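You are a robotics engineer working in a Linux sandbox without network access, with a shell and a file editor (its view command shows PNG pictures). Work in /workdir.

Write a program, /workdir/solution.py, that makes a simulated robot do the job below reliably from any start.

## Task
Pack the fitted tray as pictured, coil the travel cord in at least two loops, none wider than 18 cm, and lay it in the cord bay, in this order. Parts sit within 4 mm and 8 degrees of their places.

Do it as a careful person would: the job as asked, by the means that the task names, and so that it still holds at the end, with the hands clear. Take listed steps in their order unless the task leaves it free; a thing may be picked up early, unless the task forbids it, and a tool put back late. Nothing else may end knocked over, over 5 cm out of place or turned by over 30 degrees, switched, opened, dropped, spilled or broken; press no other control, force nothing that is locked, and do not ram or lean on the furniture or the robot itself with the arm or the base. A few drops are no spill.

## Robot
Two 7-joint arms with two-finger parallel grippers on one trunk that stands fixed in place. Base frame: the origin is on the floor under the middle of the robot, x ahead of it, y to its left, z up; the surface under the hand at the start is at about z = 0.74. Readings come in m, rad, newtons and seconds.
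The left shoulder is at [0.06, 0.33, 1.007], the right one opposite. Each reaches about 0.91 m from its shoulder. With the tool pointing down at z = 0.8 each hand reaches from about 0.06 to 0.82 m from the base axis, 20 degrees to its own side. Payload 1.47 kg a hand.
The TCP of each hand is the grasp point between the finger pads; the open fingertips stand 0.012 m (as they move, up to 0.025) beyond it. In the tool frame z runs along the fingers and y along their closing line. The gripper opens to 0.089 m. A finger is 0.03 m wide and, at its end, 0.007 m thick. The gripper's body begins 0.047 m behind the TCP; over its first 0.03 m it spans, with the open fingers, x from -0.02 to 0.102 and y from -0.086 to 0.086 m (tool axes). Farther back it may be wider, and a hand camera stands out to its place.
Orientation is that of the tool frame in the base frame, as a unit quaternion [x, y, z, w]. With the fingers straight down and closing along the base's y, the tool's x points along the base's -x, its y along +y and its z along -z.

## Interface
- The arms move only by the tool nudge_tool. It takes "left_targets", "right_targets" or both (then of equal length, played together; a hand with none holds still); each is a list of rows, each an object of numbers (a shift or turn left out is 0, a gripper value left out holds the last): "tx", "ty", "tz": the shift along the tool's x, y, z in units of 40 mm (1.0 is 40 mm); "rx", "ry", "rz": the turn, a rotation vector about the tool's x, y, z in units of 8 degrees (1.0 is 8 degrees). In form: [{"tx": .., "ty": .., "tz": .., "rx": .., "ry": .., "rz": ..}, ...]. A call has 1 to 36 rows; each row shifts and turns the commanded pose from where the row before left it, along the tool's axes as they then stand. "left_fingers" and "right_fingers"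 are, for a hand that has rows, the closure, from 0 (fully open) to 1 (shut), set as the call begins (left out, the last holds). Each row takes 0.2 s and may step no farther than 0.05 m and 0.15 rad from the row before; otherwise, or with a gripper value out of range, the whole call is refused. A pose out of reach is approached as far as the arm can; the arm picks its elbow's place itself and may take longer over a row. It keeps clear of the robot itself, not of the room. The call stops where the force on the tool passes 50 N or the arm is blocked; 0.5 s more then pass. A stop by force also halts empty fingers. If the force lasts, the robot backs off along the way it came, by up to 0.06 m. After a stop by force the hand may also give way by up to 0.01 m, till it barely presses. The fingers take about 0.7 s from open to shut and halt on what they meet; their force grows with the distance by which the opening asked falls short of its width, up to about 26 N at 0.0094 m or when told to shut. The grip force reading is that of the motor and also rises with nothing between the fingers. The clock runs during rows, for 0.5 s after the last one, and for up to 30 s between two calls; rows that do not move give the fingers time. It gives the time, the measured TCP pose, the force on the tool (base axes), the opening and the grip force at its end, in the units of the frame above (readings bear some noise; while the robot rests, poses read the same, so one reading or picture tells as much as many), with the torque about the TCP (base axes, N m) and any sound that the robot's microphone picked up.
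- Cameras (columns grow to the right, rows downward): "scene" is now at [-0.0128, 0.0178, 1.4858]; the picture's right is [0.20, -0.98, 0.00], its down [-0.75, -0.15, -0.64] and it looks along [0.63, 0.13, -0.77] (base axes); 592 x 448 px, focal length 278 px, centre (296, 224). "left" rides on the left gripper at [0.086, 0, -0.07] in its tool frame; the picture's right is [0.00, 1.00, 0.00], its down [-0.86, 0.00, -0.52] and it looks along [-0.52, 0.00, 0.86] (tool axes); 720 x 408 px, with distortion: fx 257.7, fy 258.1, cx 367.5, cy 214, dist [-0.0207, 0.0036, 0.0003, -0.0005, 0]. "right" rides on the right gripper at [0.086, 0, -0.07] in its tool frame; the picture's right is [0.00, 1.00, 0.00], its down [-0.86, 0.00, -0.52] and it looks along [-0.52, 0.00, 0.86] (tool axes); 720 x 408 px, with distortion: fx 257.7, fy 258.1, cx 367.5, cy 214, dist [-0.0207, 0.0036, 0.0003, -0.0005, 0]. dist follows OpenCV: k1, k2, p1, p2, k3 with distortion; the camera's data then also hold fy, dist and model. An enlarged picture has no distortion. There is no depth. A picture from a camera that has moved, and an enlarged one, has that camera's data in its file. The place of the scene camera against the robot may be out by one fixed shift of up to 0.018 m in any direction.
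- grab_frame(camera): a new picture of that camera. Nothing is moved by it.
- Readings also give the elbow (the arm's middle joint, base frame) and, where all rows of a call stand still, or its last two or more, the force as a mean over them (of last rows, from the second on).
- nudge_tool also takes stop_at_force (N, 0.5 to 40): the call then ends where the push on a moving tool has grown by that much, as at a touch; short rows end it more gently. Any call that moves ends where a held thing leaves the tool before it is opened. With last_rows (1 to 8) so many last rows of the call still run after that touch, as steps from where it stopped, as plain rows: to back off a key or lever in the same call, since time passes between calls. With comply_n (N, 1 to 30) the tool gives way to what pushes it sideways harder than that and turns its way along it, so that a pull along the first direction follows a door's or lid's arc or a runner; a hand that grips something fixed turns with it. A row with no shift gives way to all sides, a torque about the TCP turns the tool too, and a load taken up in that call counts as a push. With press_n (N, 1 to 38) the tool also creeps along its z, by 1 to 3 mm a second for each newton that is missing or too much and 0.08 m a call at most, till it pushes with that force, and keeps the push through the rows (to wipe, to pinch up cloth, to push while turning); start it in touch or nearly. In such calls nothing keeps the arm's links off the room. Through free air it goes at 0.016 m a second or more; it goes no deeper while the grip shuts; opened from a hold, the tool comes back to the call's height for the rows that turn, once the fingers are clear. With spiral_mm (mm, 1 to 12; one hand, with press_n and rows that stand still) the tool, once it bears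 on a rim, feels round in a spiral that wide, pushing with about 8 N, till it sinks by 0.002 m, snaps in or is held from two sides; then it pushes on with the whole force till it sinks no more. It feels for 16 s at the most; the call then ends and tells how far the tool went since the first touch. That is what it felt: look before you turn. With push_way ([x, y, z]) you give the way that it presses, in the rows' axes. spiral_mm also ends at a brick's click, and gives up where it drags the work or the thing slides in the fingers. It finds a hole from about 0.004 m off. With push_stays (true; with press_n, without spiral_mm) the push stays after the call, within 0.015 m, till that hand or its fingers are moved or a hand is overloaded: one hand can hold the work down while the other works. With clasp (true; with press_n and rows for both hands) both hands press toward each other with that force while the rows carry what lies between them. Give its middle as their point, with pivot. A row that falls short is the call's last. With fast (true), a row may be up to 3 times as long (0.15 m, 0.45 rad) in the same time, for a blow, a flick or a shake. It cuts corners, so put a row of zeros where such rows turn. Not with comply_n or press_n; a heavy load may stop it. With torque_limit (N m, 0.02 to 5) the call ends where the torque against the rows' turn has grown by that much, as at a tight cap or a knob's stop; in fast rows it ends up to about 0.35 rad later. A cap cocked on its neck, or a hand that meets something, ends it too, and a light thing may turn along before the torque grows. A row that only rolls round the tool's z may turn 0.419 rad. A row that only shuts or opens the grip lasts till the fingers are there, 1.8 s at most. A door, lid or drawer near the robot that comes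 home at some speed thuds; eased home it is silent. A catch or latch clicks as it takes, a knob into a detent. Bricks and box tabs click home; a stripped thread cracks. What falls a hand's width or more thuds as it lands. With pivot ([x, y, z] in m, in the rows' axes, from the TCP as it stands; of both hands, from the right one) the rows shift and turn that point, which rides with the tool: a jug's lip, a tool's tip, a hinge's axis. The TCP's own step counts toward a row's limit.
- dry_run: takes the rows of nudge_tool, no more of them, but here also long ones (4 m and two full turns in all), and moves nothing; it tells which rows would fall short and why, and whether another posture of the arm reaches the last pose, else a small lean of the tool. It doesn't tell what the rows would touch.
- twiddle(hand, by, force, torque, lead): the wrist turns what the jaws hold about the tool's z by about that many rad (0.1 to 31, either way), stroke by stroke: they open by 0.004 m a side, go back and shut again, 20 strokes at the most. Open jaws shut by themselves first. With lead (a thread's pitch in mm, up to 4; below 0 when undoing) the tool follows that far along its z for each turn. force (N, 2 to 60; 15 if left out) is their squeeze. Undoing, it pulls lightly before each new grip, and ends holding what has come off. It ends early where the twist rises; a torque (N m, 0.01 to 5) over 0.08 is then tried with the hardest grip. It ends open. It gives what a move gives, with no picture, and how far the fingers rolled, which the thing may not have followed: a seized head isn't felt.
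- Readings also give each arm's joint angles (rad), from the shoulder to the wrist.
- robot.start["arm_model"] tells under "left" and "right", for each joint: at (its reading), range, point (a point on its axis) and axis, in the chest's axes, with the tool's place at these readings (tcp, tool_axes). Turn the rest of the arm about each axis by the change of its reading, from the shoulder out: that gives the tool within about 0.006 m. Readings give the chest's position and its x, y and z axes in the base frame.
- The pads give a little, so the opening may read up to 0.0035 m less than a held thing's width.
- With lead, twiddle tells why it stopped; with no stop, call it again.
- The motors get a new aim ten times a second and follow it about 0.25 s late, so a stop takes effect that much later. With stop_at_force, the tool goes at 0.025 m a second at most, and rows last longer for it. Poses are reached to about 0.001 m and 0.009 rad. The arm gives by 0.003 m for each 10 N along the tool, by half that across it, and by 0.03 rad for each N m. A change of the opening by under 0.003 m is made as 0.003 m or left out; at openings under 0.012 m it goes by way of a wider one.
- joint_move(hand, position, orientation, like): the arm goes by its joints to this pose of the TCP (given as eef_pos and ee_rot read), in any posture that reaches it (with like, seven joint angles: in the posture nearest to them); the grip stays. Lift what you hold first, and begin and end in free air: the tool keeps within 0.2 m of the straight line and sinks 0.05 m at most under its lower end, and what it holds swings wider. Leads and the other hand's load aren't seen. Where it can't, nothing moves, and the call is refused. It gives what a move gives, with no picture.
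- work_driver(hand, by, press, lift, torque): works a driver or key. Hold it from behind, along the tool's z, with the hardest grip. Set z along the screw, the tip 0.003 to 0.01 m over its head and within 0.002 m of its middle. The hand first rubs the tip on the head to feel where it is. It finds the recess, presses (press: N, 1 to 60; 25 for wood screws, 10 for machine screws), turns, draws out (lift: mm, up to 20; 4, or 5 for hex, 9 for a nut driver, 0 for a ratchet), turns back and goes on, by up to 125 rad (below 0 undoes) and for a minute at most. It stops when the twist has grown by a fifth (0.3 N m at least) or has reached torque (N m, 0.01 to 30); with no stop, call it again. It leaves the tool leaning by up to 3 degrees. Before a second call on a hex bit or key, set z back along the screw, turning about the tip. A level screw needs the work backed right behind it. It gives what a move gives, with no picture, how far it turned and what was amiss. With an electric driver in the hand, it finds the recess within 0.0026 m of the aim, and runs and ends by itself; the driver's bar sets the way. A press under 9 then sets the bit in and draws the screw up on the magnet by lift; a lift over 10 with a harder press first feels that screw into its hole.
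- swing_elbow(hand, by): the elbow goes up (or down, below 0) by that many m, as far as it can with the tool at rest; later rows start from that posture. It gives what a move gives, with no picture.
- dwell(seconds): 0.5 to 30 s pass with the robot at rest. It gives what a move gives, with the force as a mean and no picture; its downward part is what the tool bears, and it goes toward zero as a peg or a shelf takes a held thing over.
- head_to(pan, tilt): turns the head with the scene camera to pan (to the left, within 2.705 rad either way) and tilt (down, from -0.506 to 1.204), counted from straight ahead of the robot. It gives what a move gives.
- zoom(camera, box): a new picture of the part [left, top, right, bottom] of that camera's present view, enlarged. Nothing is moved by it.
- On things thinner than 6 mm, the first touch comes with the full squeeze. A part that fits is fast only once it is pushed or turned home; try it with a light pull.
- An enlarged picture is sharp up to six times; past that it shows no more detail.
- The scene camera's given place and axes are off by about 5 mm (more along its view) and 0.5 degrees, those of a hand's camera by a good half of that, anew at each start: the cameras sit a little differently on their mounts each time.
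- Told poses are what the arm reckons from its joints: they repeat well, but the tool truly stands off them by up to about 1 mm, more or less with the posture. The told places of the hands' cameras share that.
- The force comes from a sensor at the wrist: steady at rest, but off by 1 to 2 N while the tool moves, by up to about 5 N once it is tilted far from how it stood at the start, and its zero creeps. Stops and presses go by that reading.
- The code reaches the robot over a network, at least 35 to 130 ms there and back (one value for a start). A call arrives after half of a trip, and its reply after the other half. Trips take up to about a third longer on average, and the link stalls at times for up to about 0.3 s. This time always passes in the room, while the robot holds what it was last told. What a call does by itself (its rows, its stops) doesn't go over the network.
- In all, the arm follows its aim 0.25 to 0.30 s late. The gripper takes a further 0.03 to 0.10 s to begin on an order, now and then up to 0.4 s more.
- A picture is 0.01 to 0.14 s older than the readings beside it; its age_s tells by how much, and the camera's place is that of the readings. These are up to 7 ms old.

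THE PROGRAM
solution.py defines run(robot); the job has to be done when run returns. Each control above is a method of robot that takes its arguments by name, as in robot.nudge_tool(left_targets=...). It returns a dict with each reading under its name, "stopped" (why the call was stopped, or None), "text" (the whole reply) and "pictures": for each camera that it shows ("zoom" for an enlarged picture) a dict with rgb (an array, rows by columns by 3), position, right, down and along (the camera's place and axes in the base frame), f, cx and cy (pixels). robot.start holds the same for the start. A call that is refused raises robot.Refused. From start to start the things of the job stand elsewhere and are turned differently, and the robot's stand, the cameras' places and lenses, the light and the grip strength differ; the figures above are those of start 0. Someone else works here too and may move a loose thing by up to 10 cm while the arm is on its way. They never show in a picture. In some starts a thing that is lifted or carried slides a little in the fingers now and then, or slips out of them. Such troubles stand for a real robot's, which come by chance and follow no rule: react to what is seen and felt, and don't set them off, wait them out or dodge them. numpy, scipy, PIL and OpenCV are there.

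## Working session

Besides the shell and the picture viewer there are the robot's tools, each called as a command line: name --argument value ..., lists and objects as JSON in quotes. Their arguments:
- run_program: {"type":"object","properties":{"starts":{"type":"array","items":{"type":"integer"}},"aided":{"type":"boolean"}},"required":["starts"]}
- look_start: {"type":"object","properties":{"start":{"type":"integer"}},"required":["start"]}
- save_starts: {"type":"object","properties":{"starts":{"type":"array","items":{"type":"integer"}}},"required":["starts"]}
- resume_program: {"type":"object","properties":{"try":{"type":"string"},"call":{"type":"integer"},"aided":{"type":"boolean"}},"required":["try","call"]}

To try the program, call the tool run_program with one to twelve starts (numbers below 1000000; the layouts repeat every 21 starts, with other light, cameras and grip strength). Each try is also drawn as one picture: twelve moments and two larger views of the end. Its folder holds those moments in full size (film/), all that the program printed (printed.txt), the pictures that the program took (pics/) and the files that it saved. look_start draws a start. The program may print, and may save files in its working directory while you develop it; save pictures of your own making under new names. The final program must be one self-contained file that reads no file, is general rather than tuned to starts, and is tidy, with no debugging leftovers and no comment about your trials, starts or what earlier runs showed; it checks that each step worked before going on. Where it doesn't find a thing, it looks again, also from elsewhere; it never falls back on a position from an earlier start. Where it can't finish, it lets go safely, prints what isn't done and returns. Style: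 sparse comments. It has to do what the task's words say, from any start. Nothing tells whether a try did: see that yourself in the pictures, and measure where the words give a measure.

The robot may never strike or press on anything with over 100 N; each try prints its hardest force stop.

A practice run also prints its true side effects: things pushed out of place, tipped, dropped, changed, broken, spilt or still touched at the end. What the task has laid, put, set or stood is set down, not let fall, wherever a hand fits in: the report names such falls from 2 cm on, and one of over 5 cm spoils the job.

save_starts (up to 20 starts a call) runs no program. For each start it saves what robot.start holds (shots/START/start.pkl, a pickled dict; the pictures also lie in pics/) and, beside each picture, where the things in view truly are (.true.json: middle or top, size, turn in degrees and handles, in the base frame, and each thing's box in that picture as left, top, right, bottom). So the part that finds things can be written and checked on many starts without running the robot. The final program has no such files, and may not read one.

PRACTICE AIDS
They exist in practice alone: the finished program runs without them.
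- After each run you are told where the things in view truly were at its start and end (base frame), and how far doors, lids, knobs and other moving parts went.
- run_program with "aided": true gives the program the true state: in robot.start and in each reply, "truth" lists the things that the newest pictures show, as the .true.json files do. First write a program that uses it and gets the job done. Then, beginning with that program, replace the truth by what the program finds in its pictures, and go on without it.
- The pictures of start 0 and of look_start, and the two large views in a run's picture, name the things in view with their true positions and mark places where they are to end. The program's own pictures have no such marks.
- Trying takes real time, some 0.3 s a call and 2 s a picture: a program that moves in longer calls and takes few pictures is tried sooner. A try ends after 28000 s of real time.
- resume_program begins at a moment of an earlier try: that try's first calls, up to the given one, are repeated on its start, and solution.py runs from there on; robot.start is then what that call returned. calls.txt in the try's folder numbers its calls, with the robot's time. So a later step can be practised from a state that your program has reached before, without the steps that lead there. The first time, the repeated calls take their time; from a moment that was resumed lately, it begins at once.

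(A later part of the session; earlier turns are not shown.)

View /tmp/a.png

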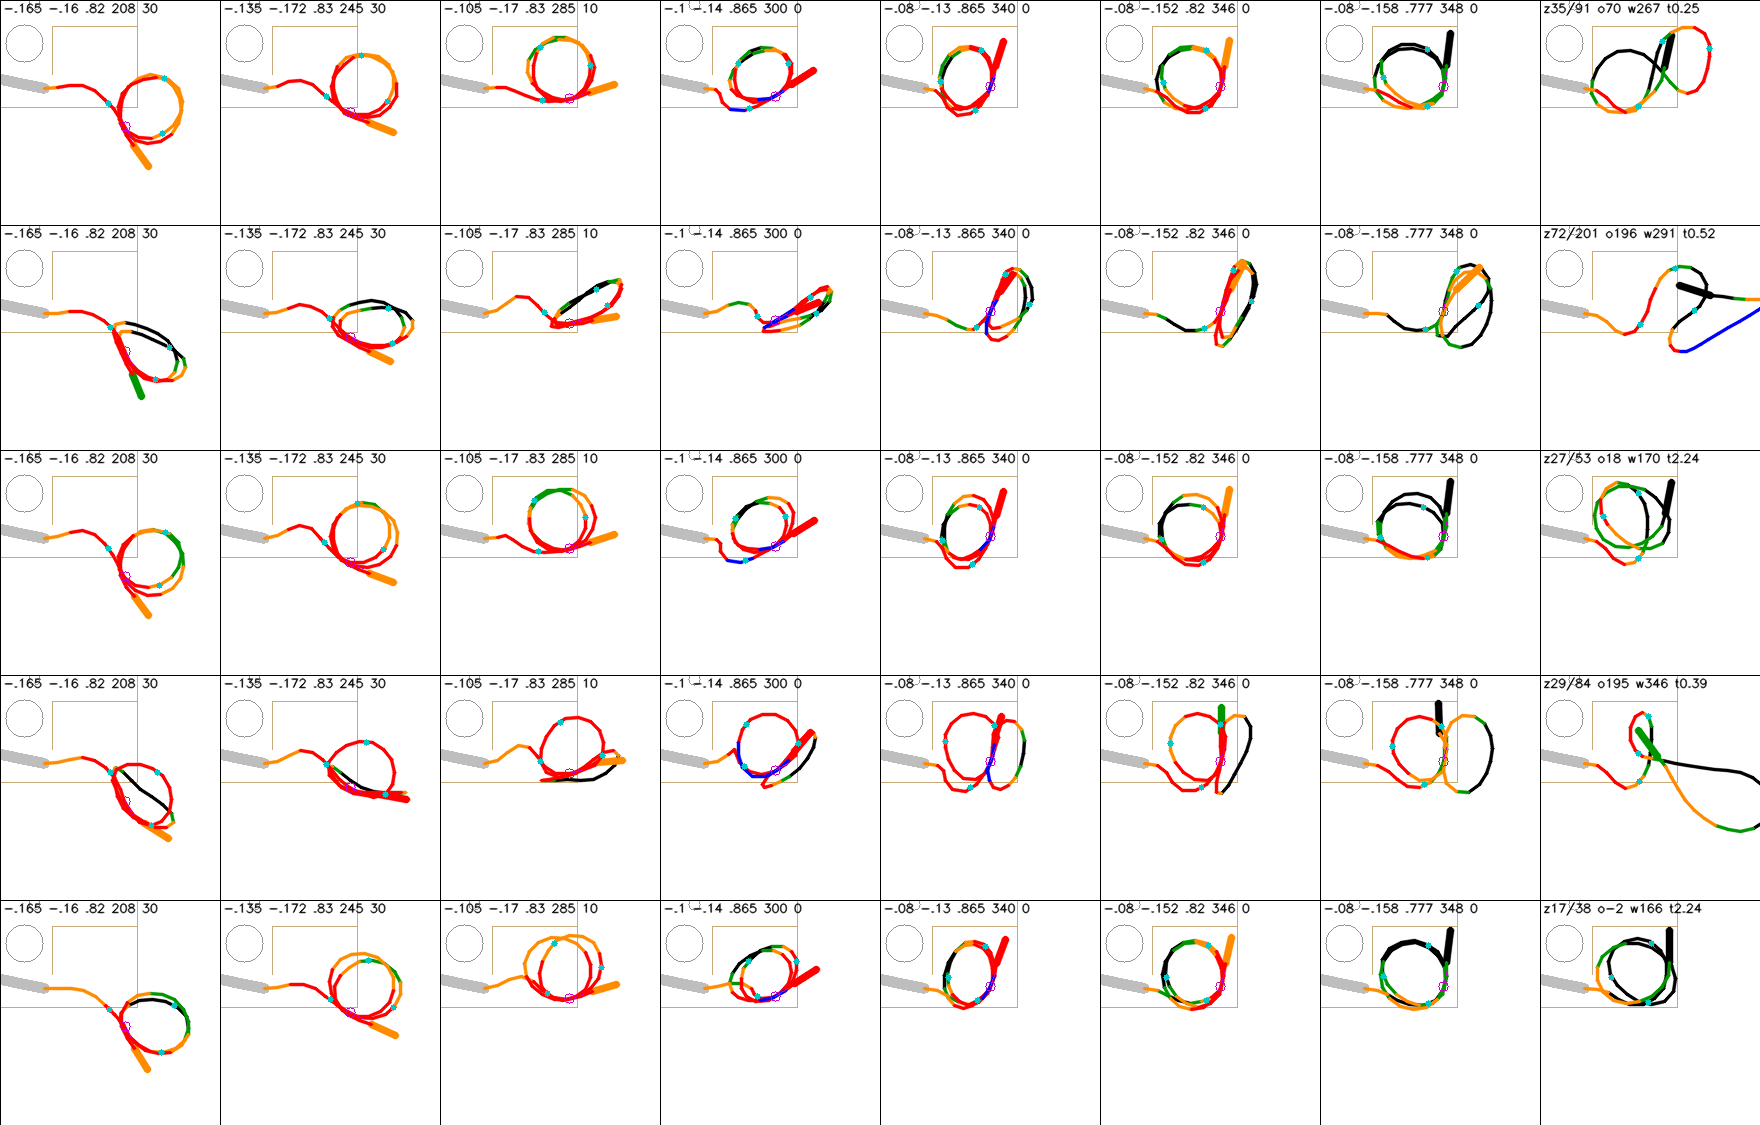

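```bash
cd /workdir; ls; ls dev dev/src; wc -l dev/src/*; cat dev/mk.sh
```

```text
MUJOCO_LOG.TXT
__pycache__
dev
pics
runs
shots
solution.py
start0
tab.py
dev:
P1.pkl
P2cam.pkl
P2tcp.pkl
P3avgavg.pkl
P3camcam.pkl
P3camtcp.pkl
P3tcpcam.pkl
P3tcptcp.pkl
base.py
cal2.py
cal3.py
cal4.py
cma.py
cord0.npy
cordlen.py
ctx018.py
ctx_027_start2.py
ctx_027_start3.py
ctx_027_start5.py
ctx_027_start7.py
ctx_048_start10.py
ctx_048_start11.py
ctx_048_start8.py
cv.py
cw.py
data.py
e_all.py
e_c1.py
e_c2.py
e_c3.py
e_d1.py
e_d2.py
e_d3.py
e_d4.py
e_d5.py
e_f.py
e_flip.py
e_g.py
e_p1.py
e_p2.py
e_p3.py
e_p4.py
e_pack.py
e_rel.py
e_s.py
e_survey.py
e_win.py
exp.py
fit.py
fit3.npy
h1.py
h2.py
h3.py
h3_best.txt
h3v.py
h4.py
k1.py
k1_a1.npy
k1v.py
kin.py
l1.py
layouts.py
lib.py
m1.py
m2.py
m2_high1.npy
m3.py
m4.py
m5.py
m5_a.npy
mk.sh
mkctx.py
mont.py
n1.py
opt_A.npy
opt_B.npy
ov.py
p2.py
p2_0.58.npy
p2view.py
p3.py
parts1.py
parts2.py
pq.py
pv.py
r1.py
r2.npy
r2.py
rect.py
rod.py
rod2.py
rodcal.py
rodfit.npy
rodview.py
seq.py
seqview.py
shape.py
shim.py
slides.py
src
t_all.py
t_carve.py
t_coil.py
t_col.py
t_cr.py
t_find.py
t_flip.py
t_ik.py
t_lead.py
t_low.py
t_plan.py
t_spot.py
t_sw.py
t_tr.py
t_wf.py
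tray1.py
tray2.py
tray3.py
w3.py
wind.py
wind2.py
x_cord.py

dev/src:
00_head.py
10_arm.py
20_view.py
30_fit.py
35_tray.py
40_parts.py
45_find.py
50_room.py
55_move.py
57_look.py
58_pack.py
60_trace.py
62_coil.py
   62 dev/src/00_head.py
  150 dev/src/10_arm.py
   81 dev/src/20_view.py
   43 dev/src/30_fit.py
  112 dev/src/35_tray.py
  103 dev/src/40_parts.py
  136 dev/src/45_find.py
  115 dev/src/50_room.py
   86 dev/src/55_move.py
  135 dev/src/57_look.py
  251 dev/src/58_pack.py
   78 dev/src/60_trace.py
  255 dev/src/62_coil.py
 1607 total
#!/bin/sh
cd /workdir; cat dev/src/*.py dev/shim.py "$@" > solution.py; python3 -m py_compile solution.py
```

```bash
cd /workdir; cat dev/src/00_head.py dev/src/10_arm.py dev/src/20_view.py dev/src/30_fit.py
```

```text
"""Pack the fitted tray as its leaflet shows, then coil the travel cord into the cord bay."""
import collections
import itertools

import cv2
import numpy as np
from scipy.ndimage import gaussian_filter1d, maximum_filter1d
from scipy.optimize import least_squares
from scipy.spatial import cKDTree
from scipy.spatial.transform import Rotation as Rot

TABLE = 0.74
FLOOR = TABLE + 0.005
RIM = TABLE + 0.0288
UP = np.array([0.0, 0.0, 1.0])
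FULL_GAP = 0.0889


class Trouble(Exception):
    """A step did not work out and may be tried again."""


def vec(*values):
    return np.array(values, float)


def unit(v):
    return v / (np.linalg.norm(v, axis=-1, keepdims=True) + 1e-12)


def turn(rotvec):
    return Rot.from_rotvec(rotvec).as_matrix()


def yawed(angle):
    return turn(np.multiply.outer(angle, UP))


def rotvec(R):
    return Rot.from_matrix(R).as_rotvec()


def heading(v):
    return np.arctan2(v[..., 1], v[..., 0])


def wrap(angle, period=2 * np.pi):
    return (angle + period / 2) % period - period / 2


def resample(line, step):
    """Evenly spaced points along a line of points."""
    length = np.r_[0, np.linalg.norm(np.diff(line[:, :3], axis=0), axis=1).cumsum()]
    s = np.linspace(0, length[-1], int(length[-1] / step) + 2)
    return np.array([np.interp(s, length, column) for column in line.T]).T


def aim(yaw=0.0, pitch=0.0, roll=0.0):
    """Fingers down, tipped toward the heading yaw by pitch; at roll 0 the camera leads."""
    return Rot.from_euler("ZYZ", [yaw, -pitch, roll]).as_matrix() @ np.diag([1.0, -1.0, -1.0])


# ---------------------------------------------------------------- arms

def tip_depth(gap):
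    """How far the fingertips stand beyond the TCP at this opening."""
    return np.sqrt(0.055 ** 2 - (gap / 2 - 0.009) ** 2) - 0.03004


class Chain:
    """Kinematics of one arm, for many postures at once."""

    def __init__(self, start, side):
        model = start["arm_model"][side]
        origin, axes = np.array(start["chest position"]), np.array(start["chest axes"])
        self.at = np.array(model["at"])
        self.low, self.high = np.array(model["range"]).T
        self.points = origin + np.array(model["point"]) @ axes
        self.axes = unit(np.array(model["axis"]) @ axes)
        self.tcp = origin + np.array(model["tcp"]) @ axes
        self.tool = turn(rotvec((np.array(model["tool_axes"]) @ axes).T))
        self.cross = np.array([np.cross(np.eye(3), a) for a in self.axes])
        self.shoulder = self.points[0]

    def forward(self, q):
        q = np.atleast_2d(q)
        R, t = np.tile(np.eye(3), (len(q), 1, 1)), np.zeros((len(q), 3))
        points, axes = np.zeros((2, len(q), 7, 3))
        for i, K in enumerate(self.cross):
            points[:, i], axes[:, i] = R @ self.points[i] + t, R @ self.axes[i]
            d = (q[:, i] - self.at[i])[:, None, None]
            R = R @ (np.eye(3) + np.sin(d) * K + (1 - np.cos(d)) * (K @ K))
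            t = points[:, i] - R @ self.points[i]
        return R @ self.tcp + t, R @ self.tool, points, axes

    def near_enough(self, p, R):
        """A quick test that leaves out poses far beyond the arm's reach."""
        return np.linalg.norm(p - 0.247 * R[:, :, 2] - self.shoulder, axis=1) < 0.73

    def inverse(self, p, R, q=None, steps=40, swivel=0.0):
        """Joint angles with the elbow high, and how far they miss the pose."""
        p, R = np.atleast_2d(p), np.reshape(R, (-1, 3, 3))
        if q is None:
            q = np.tile([0, 0.3, 0, 1.5, 0, 1.3, 0], (len(p), 1))
            q[:, 0] = np.sign(self.axes[0, 2]) * heading(p - self.shoulder)
            _, Q, _, axes = self.forward(q)
            Q = turn(np.cross(Q[:, :, 2], R[:, :, 2])) @ Q
            sine = (np.cross(Q[:, :, 0], R[:, :, 0]) * R[:, :, 2]).sum(1) * (axes[:, 6, 2] * -1).round()
            q[:, 6] = np.arctan2(sine, (Q[:, :, 0] * R[:, :, 0]).sum(1))
        q = np.array(np.broadcast_to(q, (len(p), 7)))
        for i in range(steps):
            t, Q, points, axes = self.forward(q)
            miss = np.c_[p - t, 0.3 * rotvec(R @ Q.transpose(0, 2, 1))]
            Jt = np.concatenate([np.cross(axes, t[:, None] - points), 0.3 * axes], 2)
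            J = Jt.transpose(0, 2, 1)
            wish = np.zeros_like(q)
            wish[:, 2] = 0.3 * (swivel - q[:, 2]) * (i < steps - 8)
            rest = miss[..., None] - J @ wish[..., None]
            step = wish + (Jt @ np.linalg.solve(J @ Jt + 4e-4 * np.eye(6), rest))[..., 0]
            step *= np.minimum(1, 0.4 / (np.abs(step).max(1, keepdims=True) + 1e-9))
            q = np.clip(q + step, self.low + 0.05, self.high - 0.05)
        return q, np.linalg.norm(miss, axis=1)


class Link:
    """The robot together with its newest readings."""

    def __init__(self, robot):
        self.robot, self.reading = robot, dict(robot.start)

    def call(self, control, **arguments):
        try:
            reply = getattr(self.robot, control)(**arguments)
        except self.robot.Refused as refusal:
            raise Trouble(f"{control} was refused: {refusal}") from None
        self.reading.update(reply)
        return reply


class Hand:
    def __init__(self, link, side):
        self.link, self.side = link, side
        self.chain = Chain(link.reading, side)
        self.mount, self.tint = np.zeros(6), None

    def read(self, name):
        return np.array(self.link.reading[f"{self.side}_{name}"], float)

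    @property
    def p(self):
        return self.read("eef_pos")

    @property
    def R(self):
        return Rot.from_quat(self.read("ee_rot")).as_matrix()

    @property
    def gap(self):
        return float(self.read("finger_gap"))

    def rows(self, poses, step=0.035):
        p, R, rows = self.p, self.R, []
        for q, Q in poses:
            spin = rotvec(R.T @ Q)
            n = max(1, int(np.ceil(max(np.linalg.norm(q - p) / step, np.linalg.norm(spin) / 0.135))))
            for i in range(n):
                values = np.r_[(q - p) @ R @ turn(spin * i / n) / 0.04, np.degrees(spin) / 8] / n
                rows.append(dict(zip(("tx", "ty", "tz", "rx", "ry", "rz"), values.tolist())))
            p, R = q, Q
        return rows

    def follow(self, poses, step=0.035, **options):
        """Move through the poses; gives the reason if the move was stopped."""
        rows = self.rows(poses, step)
        for i in range(0, len(rows), 36):
            reply = self.link.call("nudge_tool", **{f"{self.side}_targets": rows[i:i + 36]}, **options)
            if reply["stopped"]:
                return reply["stopped"]
        return None

    def move(self, p, R=None, step=0.035, **options):
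        return self.follow([(np.array(p, float), self.R if R is None else R)], step, **options)

    def jump(self, p, R, like=None):
        """Go to a pose in free air by the joints."""
        if like is None:
            q, miss = self.chain.inverse(p, R)
            if miss[0] > 0.002:
                raise Trouble("a pose is out of reach")
            like = q[0]
        reply = self.link.call("joint_move", hand=self.side, position=np.array(p, float).tolist(),
                               orientation=Rot.from_matrix(R).as_quat().tolist(), like=like.tolist())
        if reply["stopped"]:
            raise Trouble(f"the {self.side} arm was stopped: {reply['stopped']}")

    def fingers(self, gap):
        closure = float(np.clip(1 - gap / FULL_GAP, 0, 1))
        self.link.call("nudge_tool", **{f"{self.side}_targets": [{}], f"{self.side}_fingers": closure})
        return self.gap

    def look(self, point=None, size=0.1):
        """An undistorted picture: the whole view, or enlarged round a point."""
        box = [0, 0, 720, 408]
        if point is not None:
            c = ((point - self.p) @ self.R - CAMERA_AT) @ CAMERA_AXES
            half = np.clip(129 * size / c[2], 34, 204) * vec(720 / 408, 1)
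            middle = np.clip(vec(367, 214) + 258 * c[:2] / c[2], half, vec(720, 408) - half)
            box = np.r_[middle - half, middle + half].round().astype(int).tolist()
        picture = self.link.call("zoom", camera=self.side, box=box)["pictures"]["zoom"]
        return View(picture, self.p, self.gap, self.mount, self.tint)


# ---------------------------------------------------------------- pictures

CAMERA_AT = vec(0.086, 0, -0.07)
CAMERA_AXES = turn(rotvec(np.array([[0, 1, 0], [-0.8565, 0, -0.5161], [-0.5161, 0, 0.8565]]).T))


def box_points(x, y, z):
    return np.array(list(itertools.product(x, y, z)), float)


def gripper_pieces(gap):
    """Convex pieces that cover the gripper, in tool axes."""
    tip, half = tip_depth(gap), gap / 2
    pieces = [box_points((-0.02, 0.03), (-0.06, 0.06), (-0.065, -0.047))]
    for sign in (-1, 1):
        pad = box_points((-0.016, 0.016), (half - 0.001, half + 0.008), (tip - 0.045, tip + 0.001))
        back = box_points((-0.016, 0.016), (half, half + 0.017), (tip - 0.045, tip - 0.02))
        lever = box_points((-0.016, 0.018), (0.005, half * 0.6 + 0.055), (-0.06, -0.05))
        pieces += [np.r_[pad, back] * [1, sign, 1], np.r_[back[::2], lever] * [1, sign, 1]]
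    return pieces


class View:
    """A picture of a hand camera with its place; mount is that hand's correction."""

    def __init__(self, picture, tcp, gap, mount, tint=None):
        self.rgb = cv2.GaussianBlur(np.asarray(picture["rgb"], np.float32), (0, 0), 0.7)
        self.f, self.centre = picture["f"], vec(picture["cx"], picture["cy"]) - 0.5
        self.told = turn(rotvec(np.array([picture["right"], picture["down"], picture["along"]]).T))
        self.tcp, self.gap, self.tool = tcp, gap, self.told @ CAMERA_AXES.T
        self.tint, self.paints = tint, None
        self.place(mount)

    def place(self, mount):
        self.p = self.tcp + self.tool @ CAMERA_AT + self.told @ mount[:3]
        self.axes = self.told @ turn(mount[3:])

    def project(self, X):
        c = (X - self.p) @ self.axes
        return self.centre + self.f * c[..., :2] / np.maximum(c[..., 2:], 1e-3)

    def scale(self, X):
        """Pixels per metre at this point."""
        return self.f / np.linalg.norm(X - self.p)

    def on_plane(self, uv, z):
        ray = np.concatenate([(uv - self.centre) / self.f, np.ones_like(uv[..., :1])], -1) @ self.axes.T
        return self.p + ray * (z - self.p[2]) / np.minimum(ray[..., 2:], -1e-3)

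    def cover(self, pieces):
        mask = np.zeros(self.rgb.shape[:2], np.uint8)
        for piece in pieces:
            hull = cv2.convexHull(np.clip(self.project(piece), -2e4, 2e4).astype(np.float32))
            cv2.fillConvexPoly(mask, (hull * 8).round().astype(np.int32), 1, shift=3)
        return mask > 0

    def gripper(self):
        return self.cover([self.tcp + piece @ self.tool.T for piece in gripper_pieces(self.gap)])


def sample(image, uv, outside=np.nan):
    """Interpolated values of an image at any array of pixel places."""
    flat = np.asarray(uv, np.float32).reshape(-1, 2)
    grid = np.r_[flat, np.zeros((-len(flat) % 1024, 2), np.float32)].reshape(-1, 1024, 2)
    values = cv2.remap(image, grid, None, cv2.INTER_LINEAR, borderMode=cv2.BORDER_CONSTANT,
                       borderValue=(outside,) * 4)
    return values.reshape(-1, *image.shape[2:])[:len(flat)].reshape(*uv.shape[:-1], *image.shape[2:])


def disc(radius):
    return cv2.getStructuringElement(cv2.MORPH_ELLIPSE, (2 * int(round(radius)) + 1,) * 2)


def viewpoint(eye, target, facing=0.0):
    """The tool pose at which its camera looks from eye at target, the picture's top toward facing."""
    along = unit(target - eye)
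    right = unit(np.cross(along, yawed(facing)[:, 0] + 0.3 * UP))
    R = np.array([right, np.cross(along, right), along]).T @ CAMERA_AXES.T
    return eye - R @ CAMERA_AT, R


# ---------------------------------------------------------------- fitting models to edges

def find_edges(image, uv, normals, reach, falling=False):
    """Distance along each normal to the nearest clear edge (bright to dark if falling), else NaN."""
    steps = np.arange(-reach - 1, reach + 1.1, 0.5)
    profile = sample(image, uv[:, None] + steps[:, None] * normals[:, None])
    slope = profile[:, :-2] - profile[:, 2:]
    slope = slope if falling else np.linalg.norm(slope, axis=2) / 1.7
    hidden, slope = np.isnan(slope).any(1), np.nan_to_num(slope)
    peaks = np.where((slope[:, 1:-1] >= slope[:, :-2]) & (slope[:, 1:-1] >= slope[:, 2:]), slope[:, 1:-1], 0)
    i = (np.sqrt(peaks.clip(0)) * np.exp(-0.5 * (steps[2:-2] / reach) ** 2)).argmax(1)
    a, b, c = (slope[np.arange(len(uv)), i + k] for k in range(3))
    offset = steps[i + 2] + 0.25 * np.clip((a - c) / (a - 2 * b + c - 1e-9), -1, 1)
    return np.where((peaks[np.arange(len(uv)), i] > 2) & ~hidden, offset, np.nan)


def settle(guess, spread, gather, reaches):
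    """Robust fit; gather(x, reach) finds edges and gives their distances as a function of x.

    Gives the parameters and the share of the visible edge points that agree with them."""
    guess, spread = np.array(guess, float), np.array(spread, float)
    x, error = guess, np.zeros(0)
    for reach in reaches:
        distances = gather(x, reach)
        error = distances(x)
        J = np.array([distances(x + 1e-5 * e) - error for e in np.eye(len(x))]).T / 1e-5
        found, step = ~np.isnan(error), np.zeros(len(x))
        J, r = J[found], error[found]
        for scale in np.geomspace(reach, max(0.5, reach / 6), 6):
            w = 0.3 / (1 + ((r + J @ step) / scale) ** 2) / max(1, reach / 3) ** 2
            step = -np.linalg.solve((J.T * w) @ J + np.diag(spread ** -2), J.T @ (w * r) + (x - guess) / spread ** 2)
        x = x + step
        error[found] += J @ step
    return x, (np.abs(error) < 1.2).sum() / max(len(error), 30)


def masked(view, pieces=()):
    """The picture with the gripper and these pieces blanked out."""
    image = view.rgb.copy()
    image[view.gripper() | view.cover(pieces)] = np.nan
    return image
```

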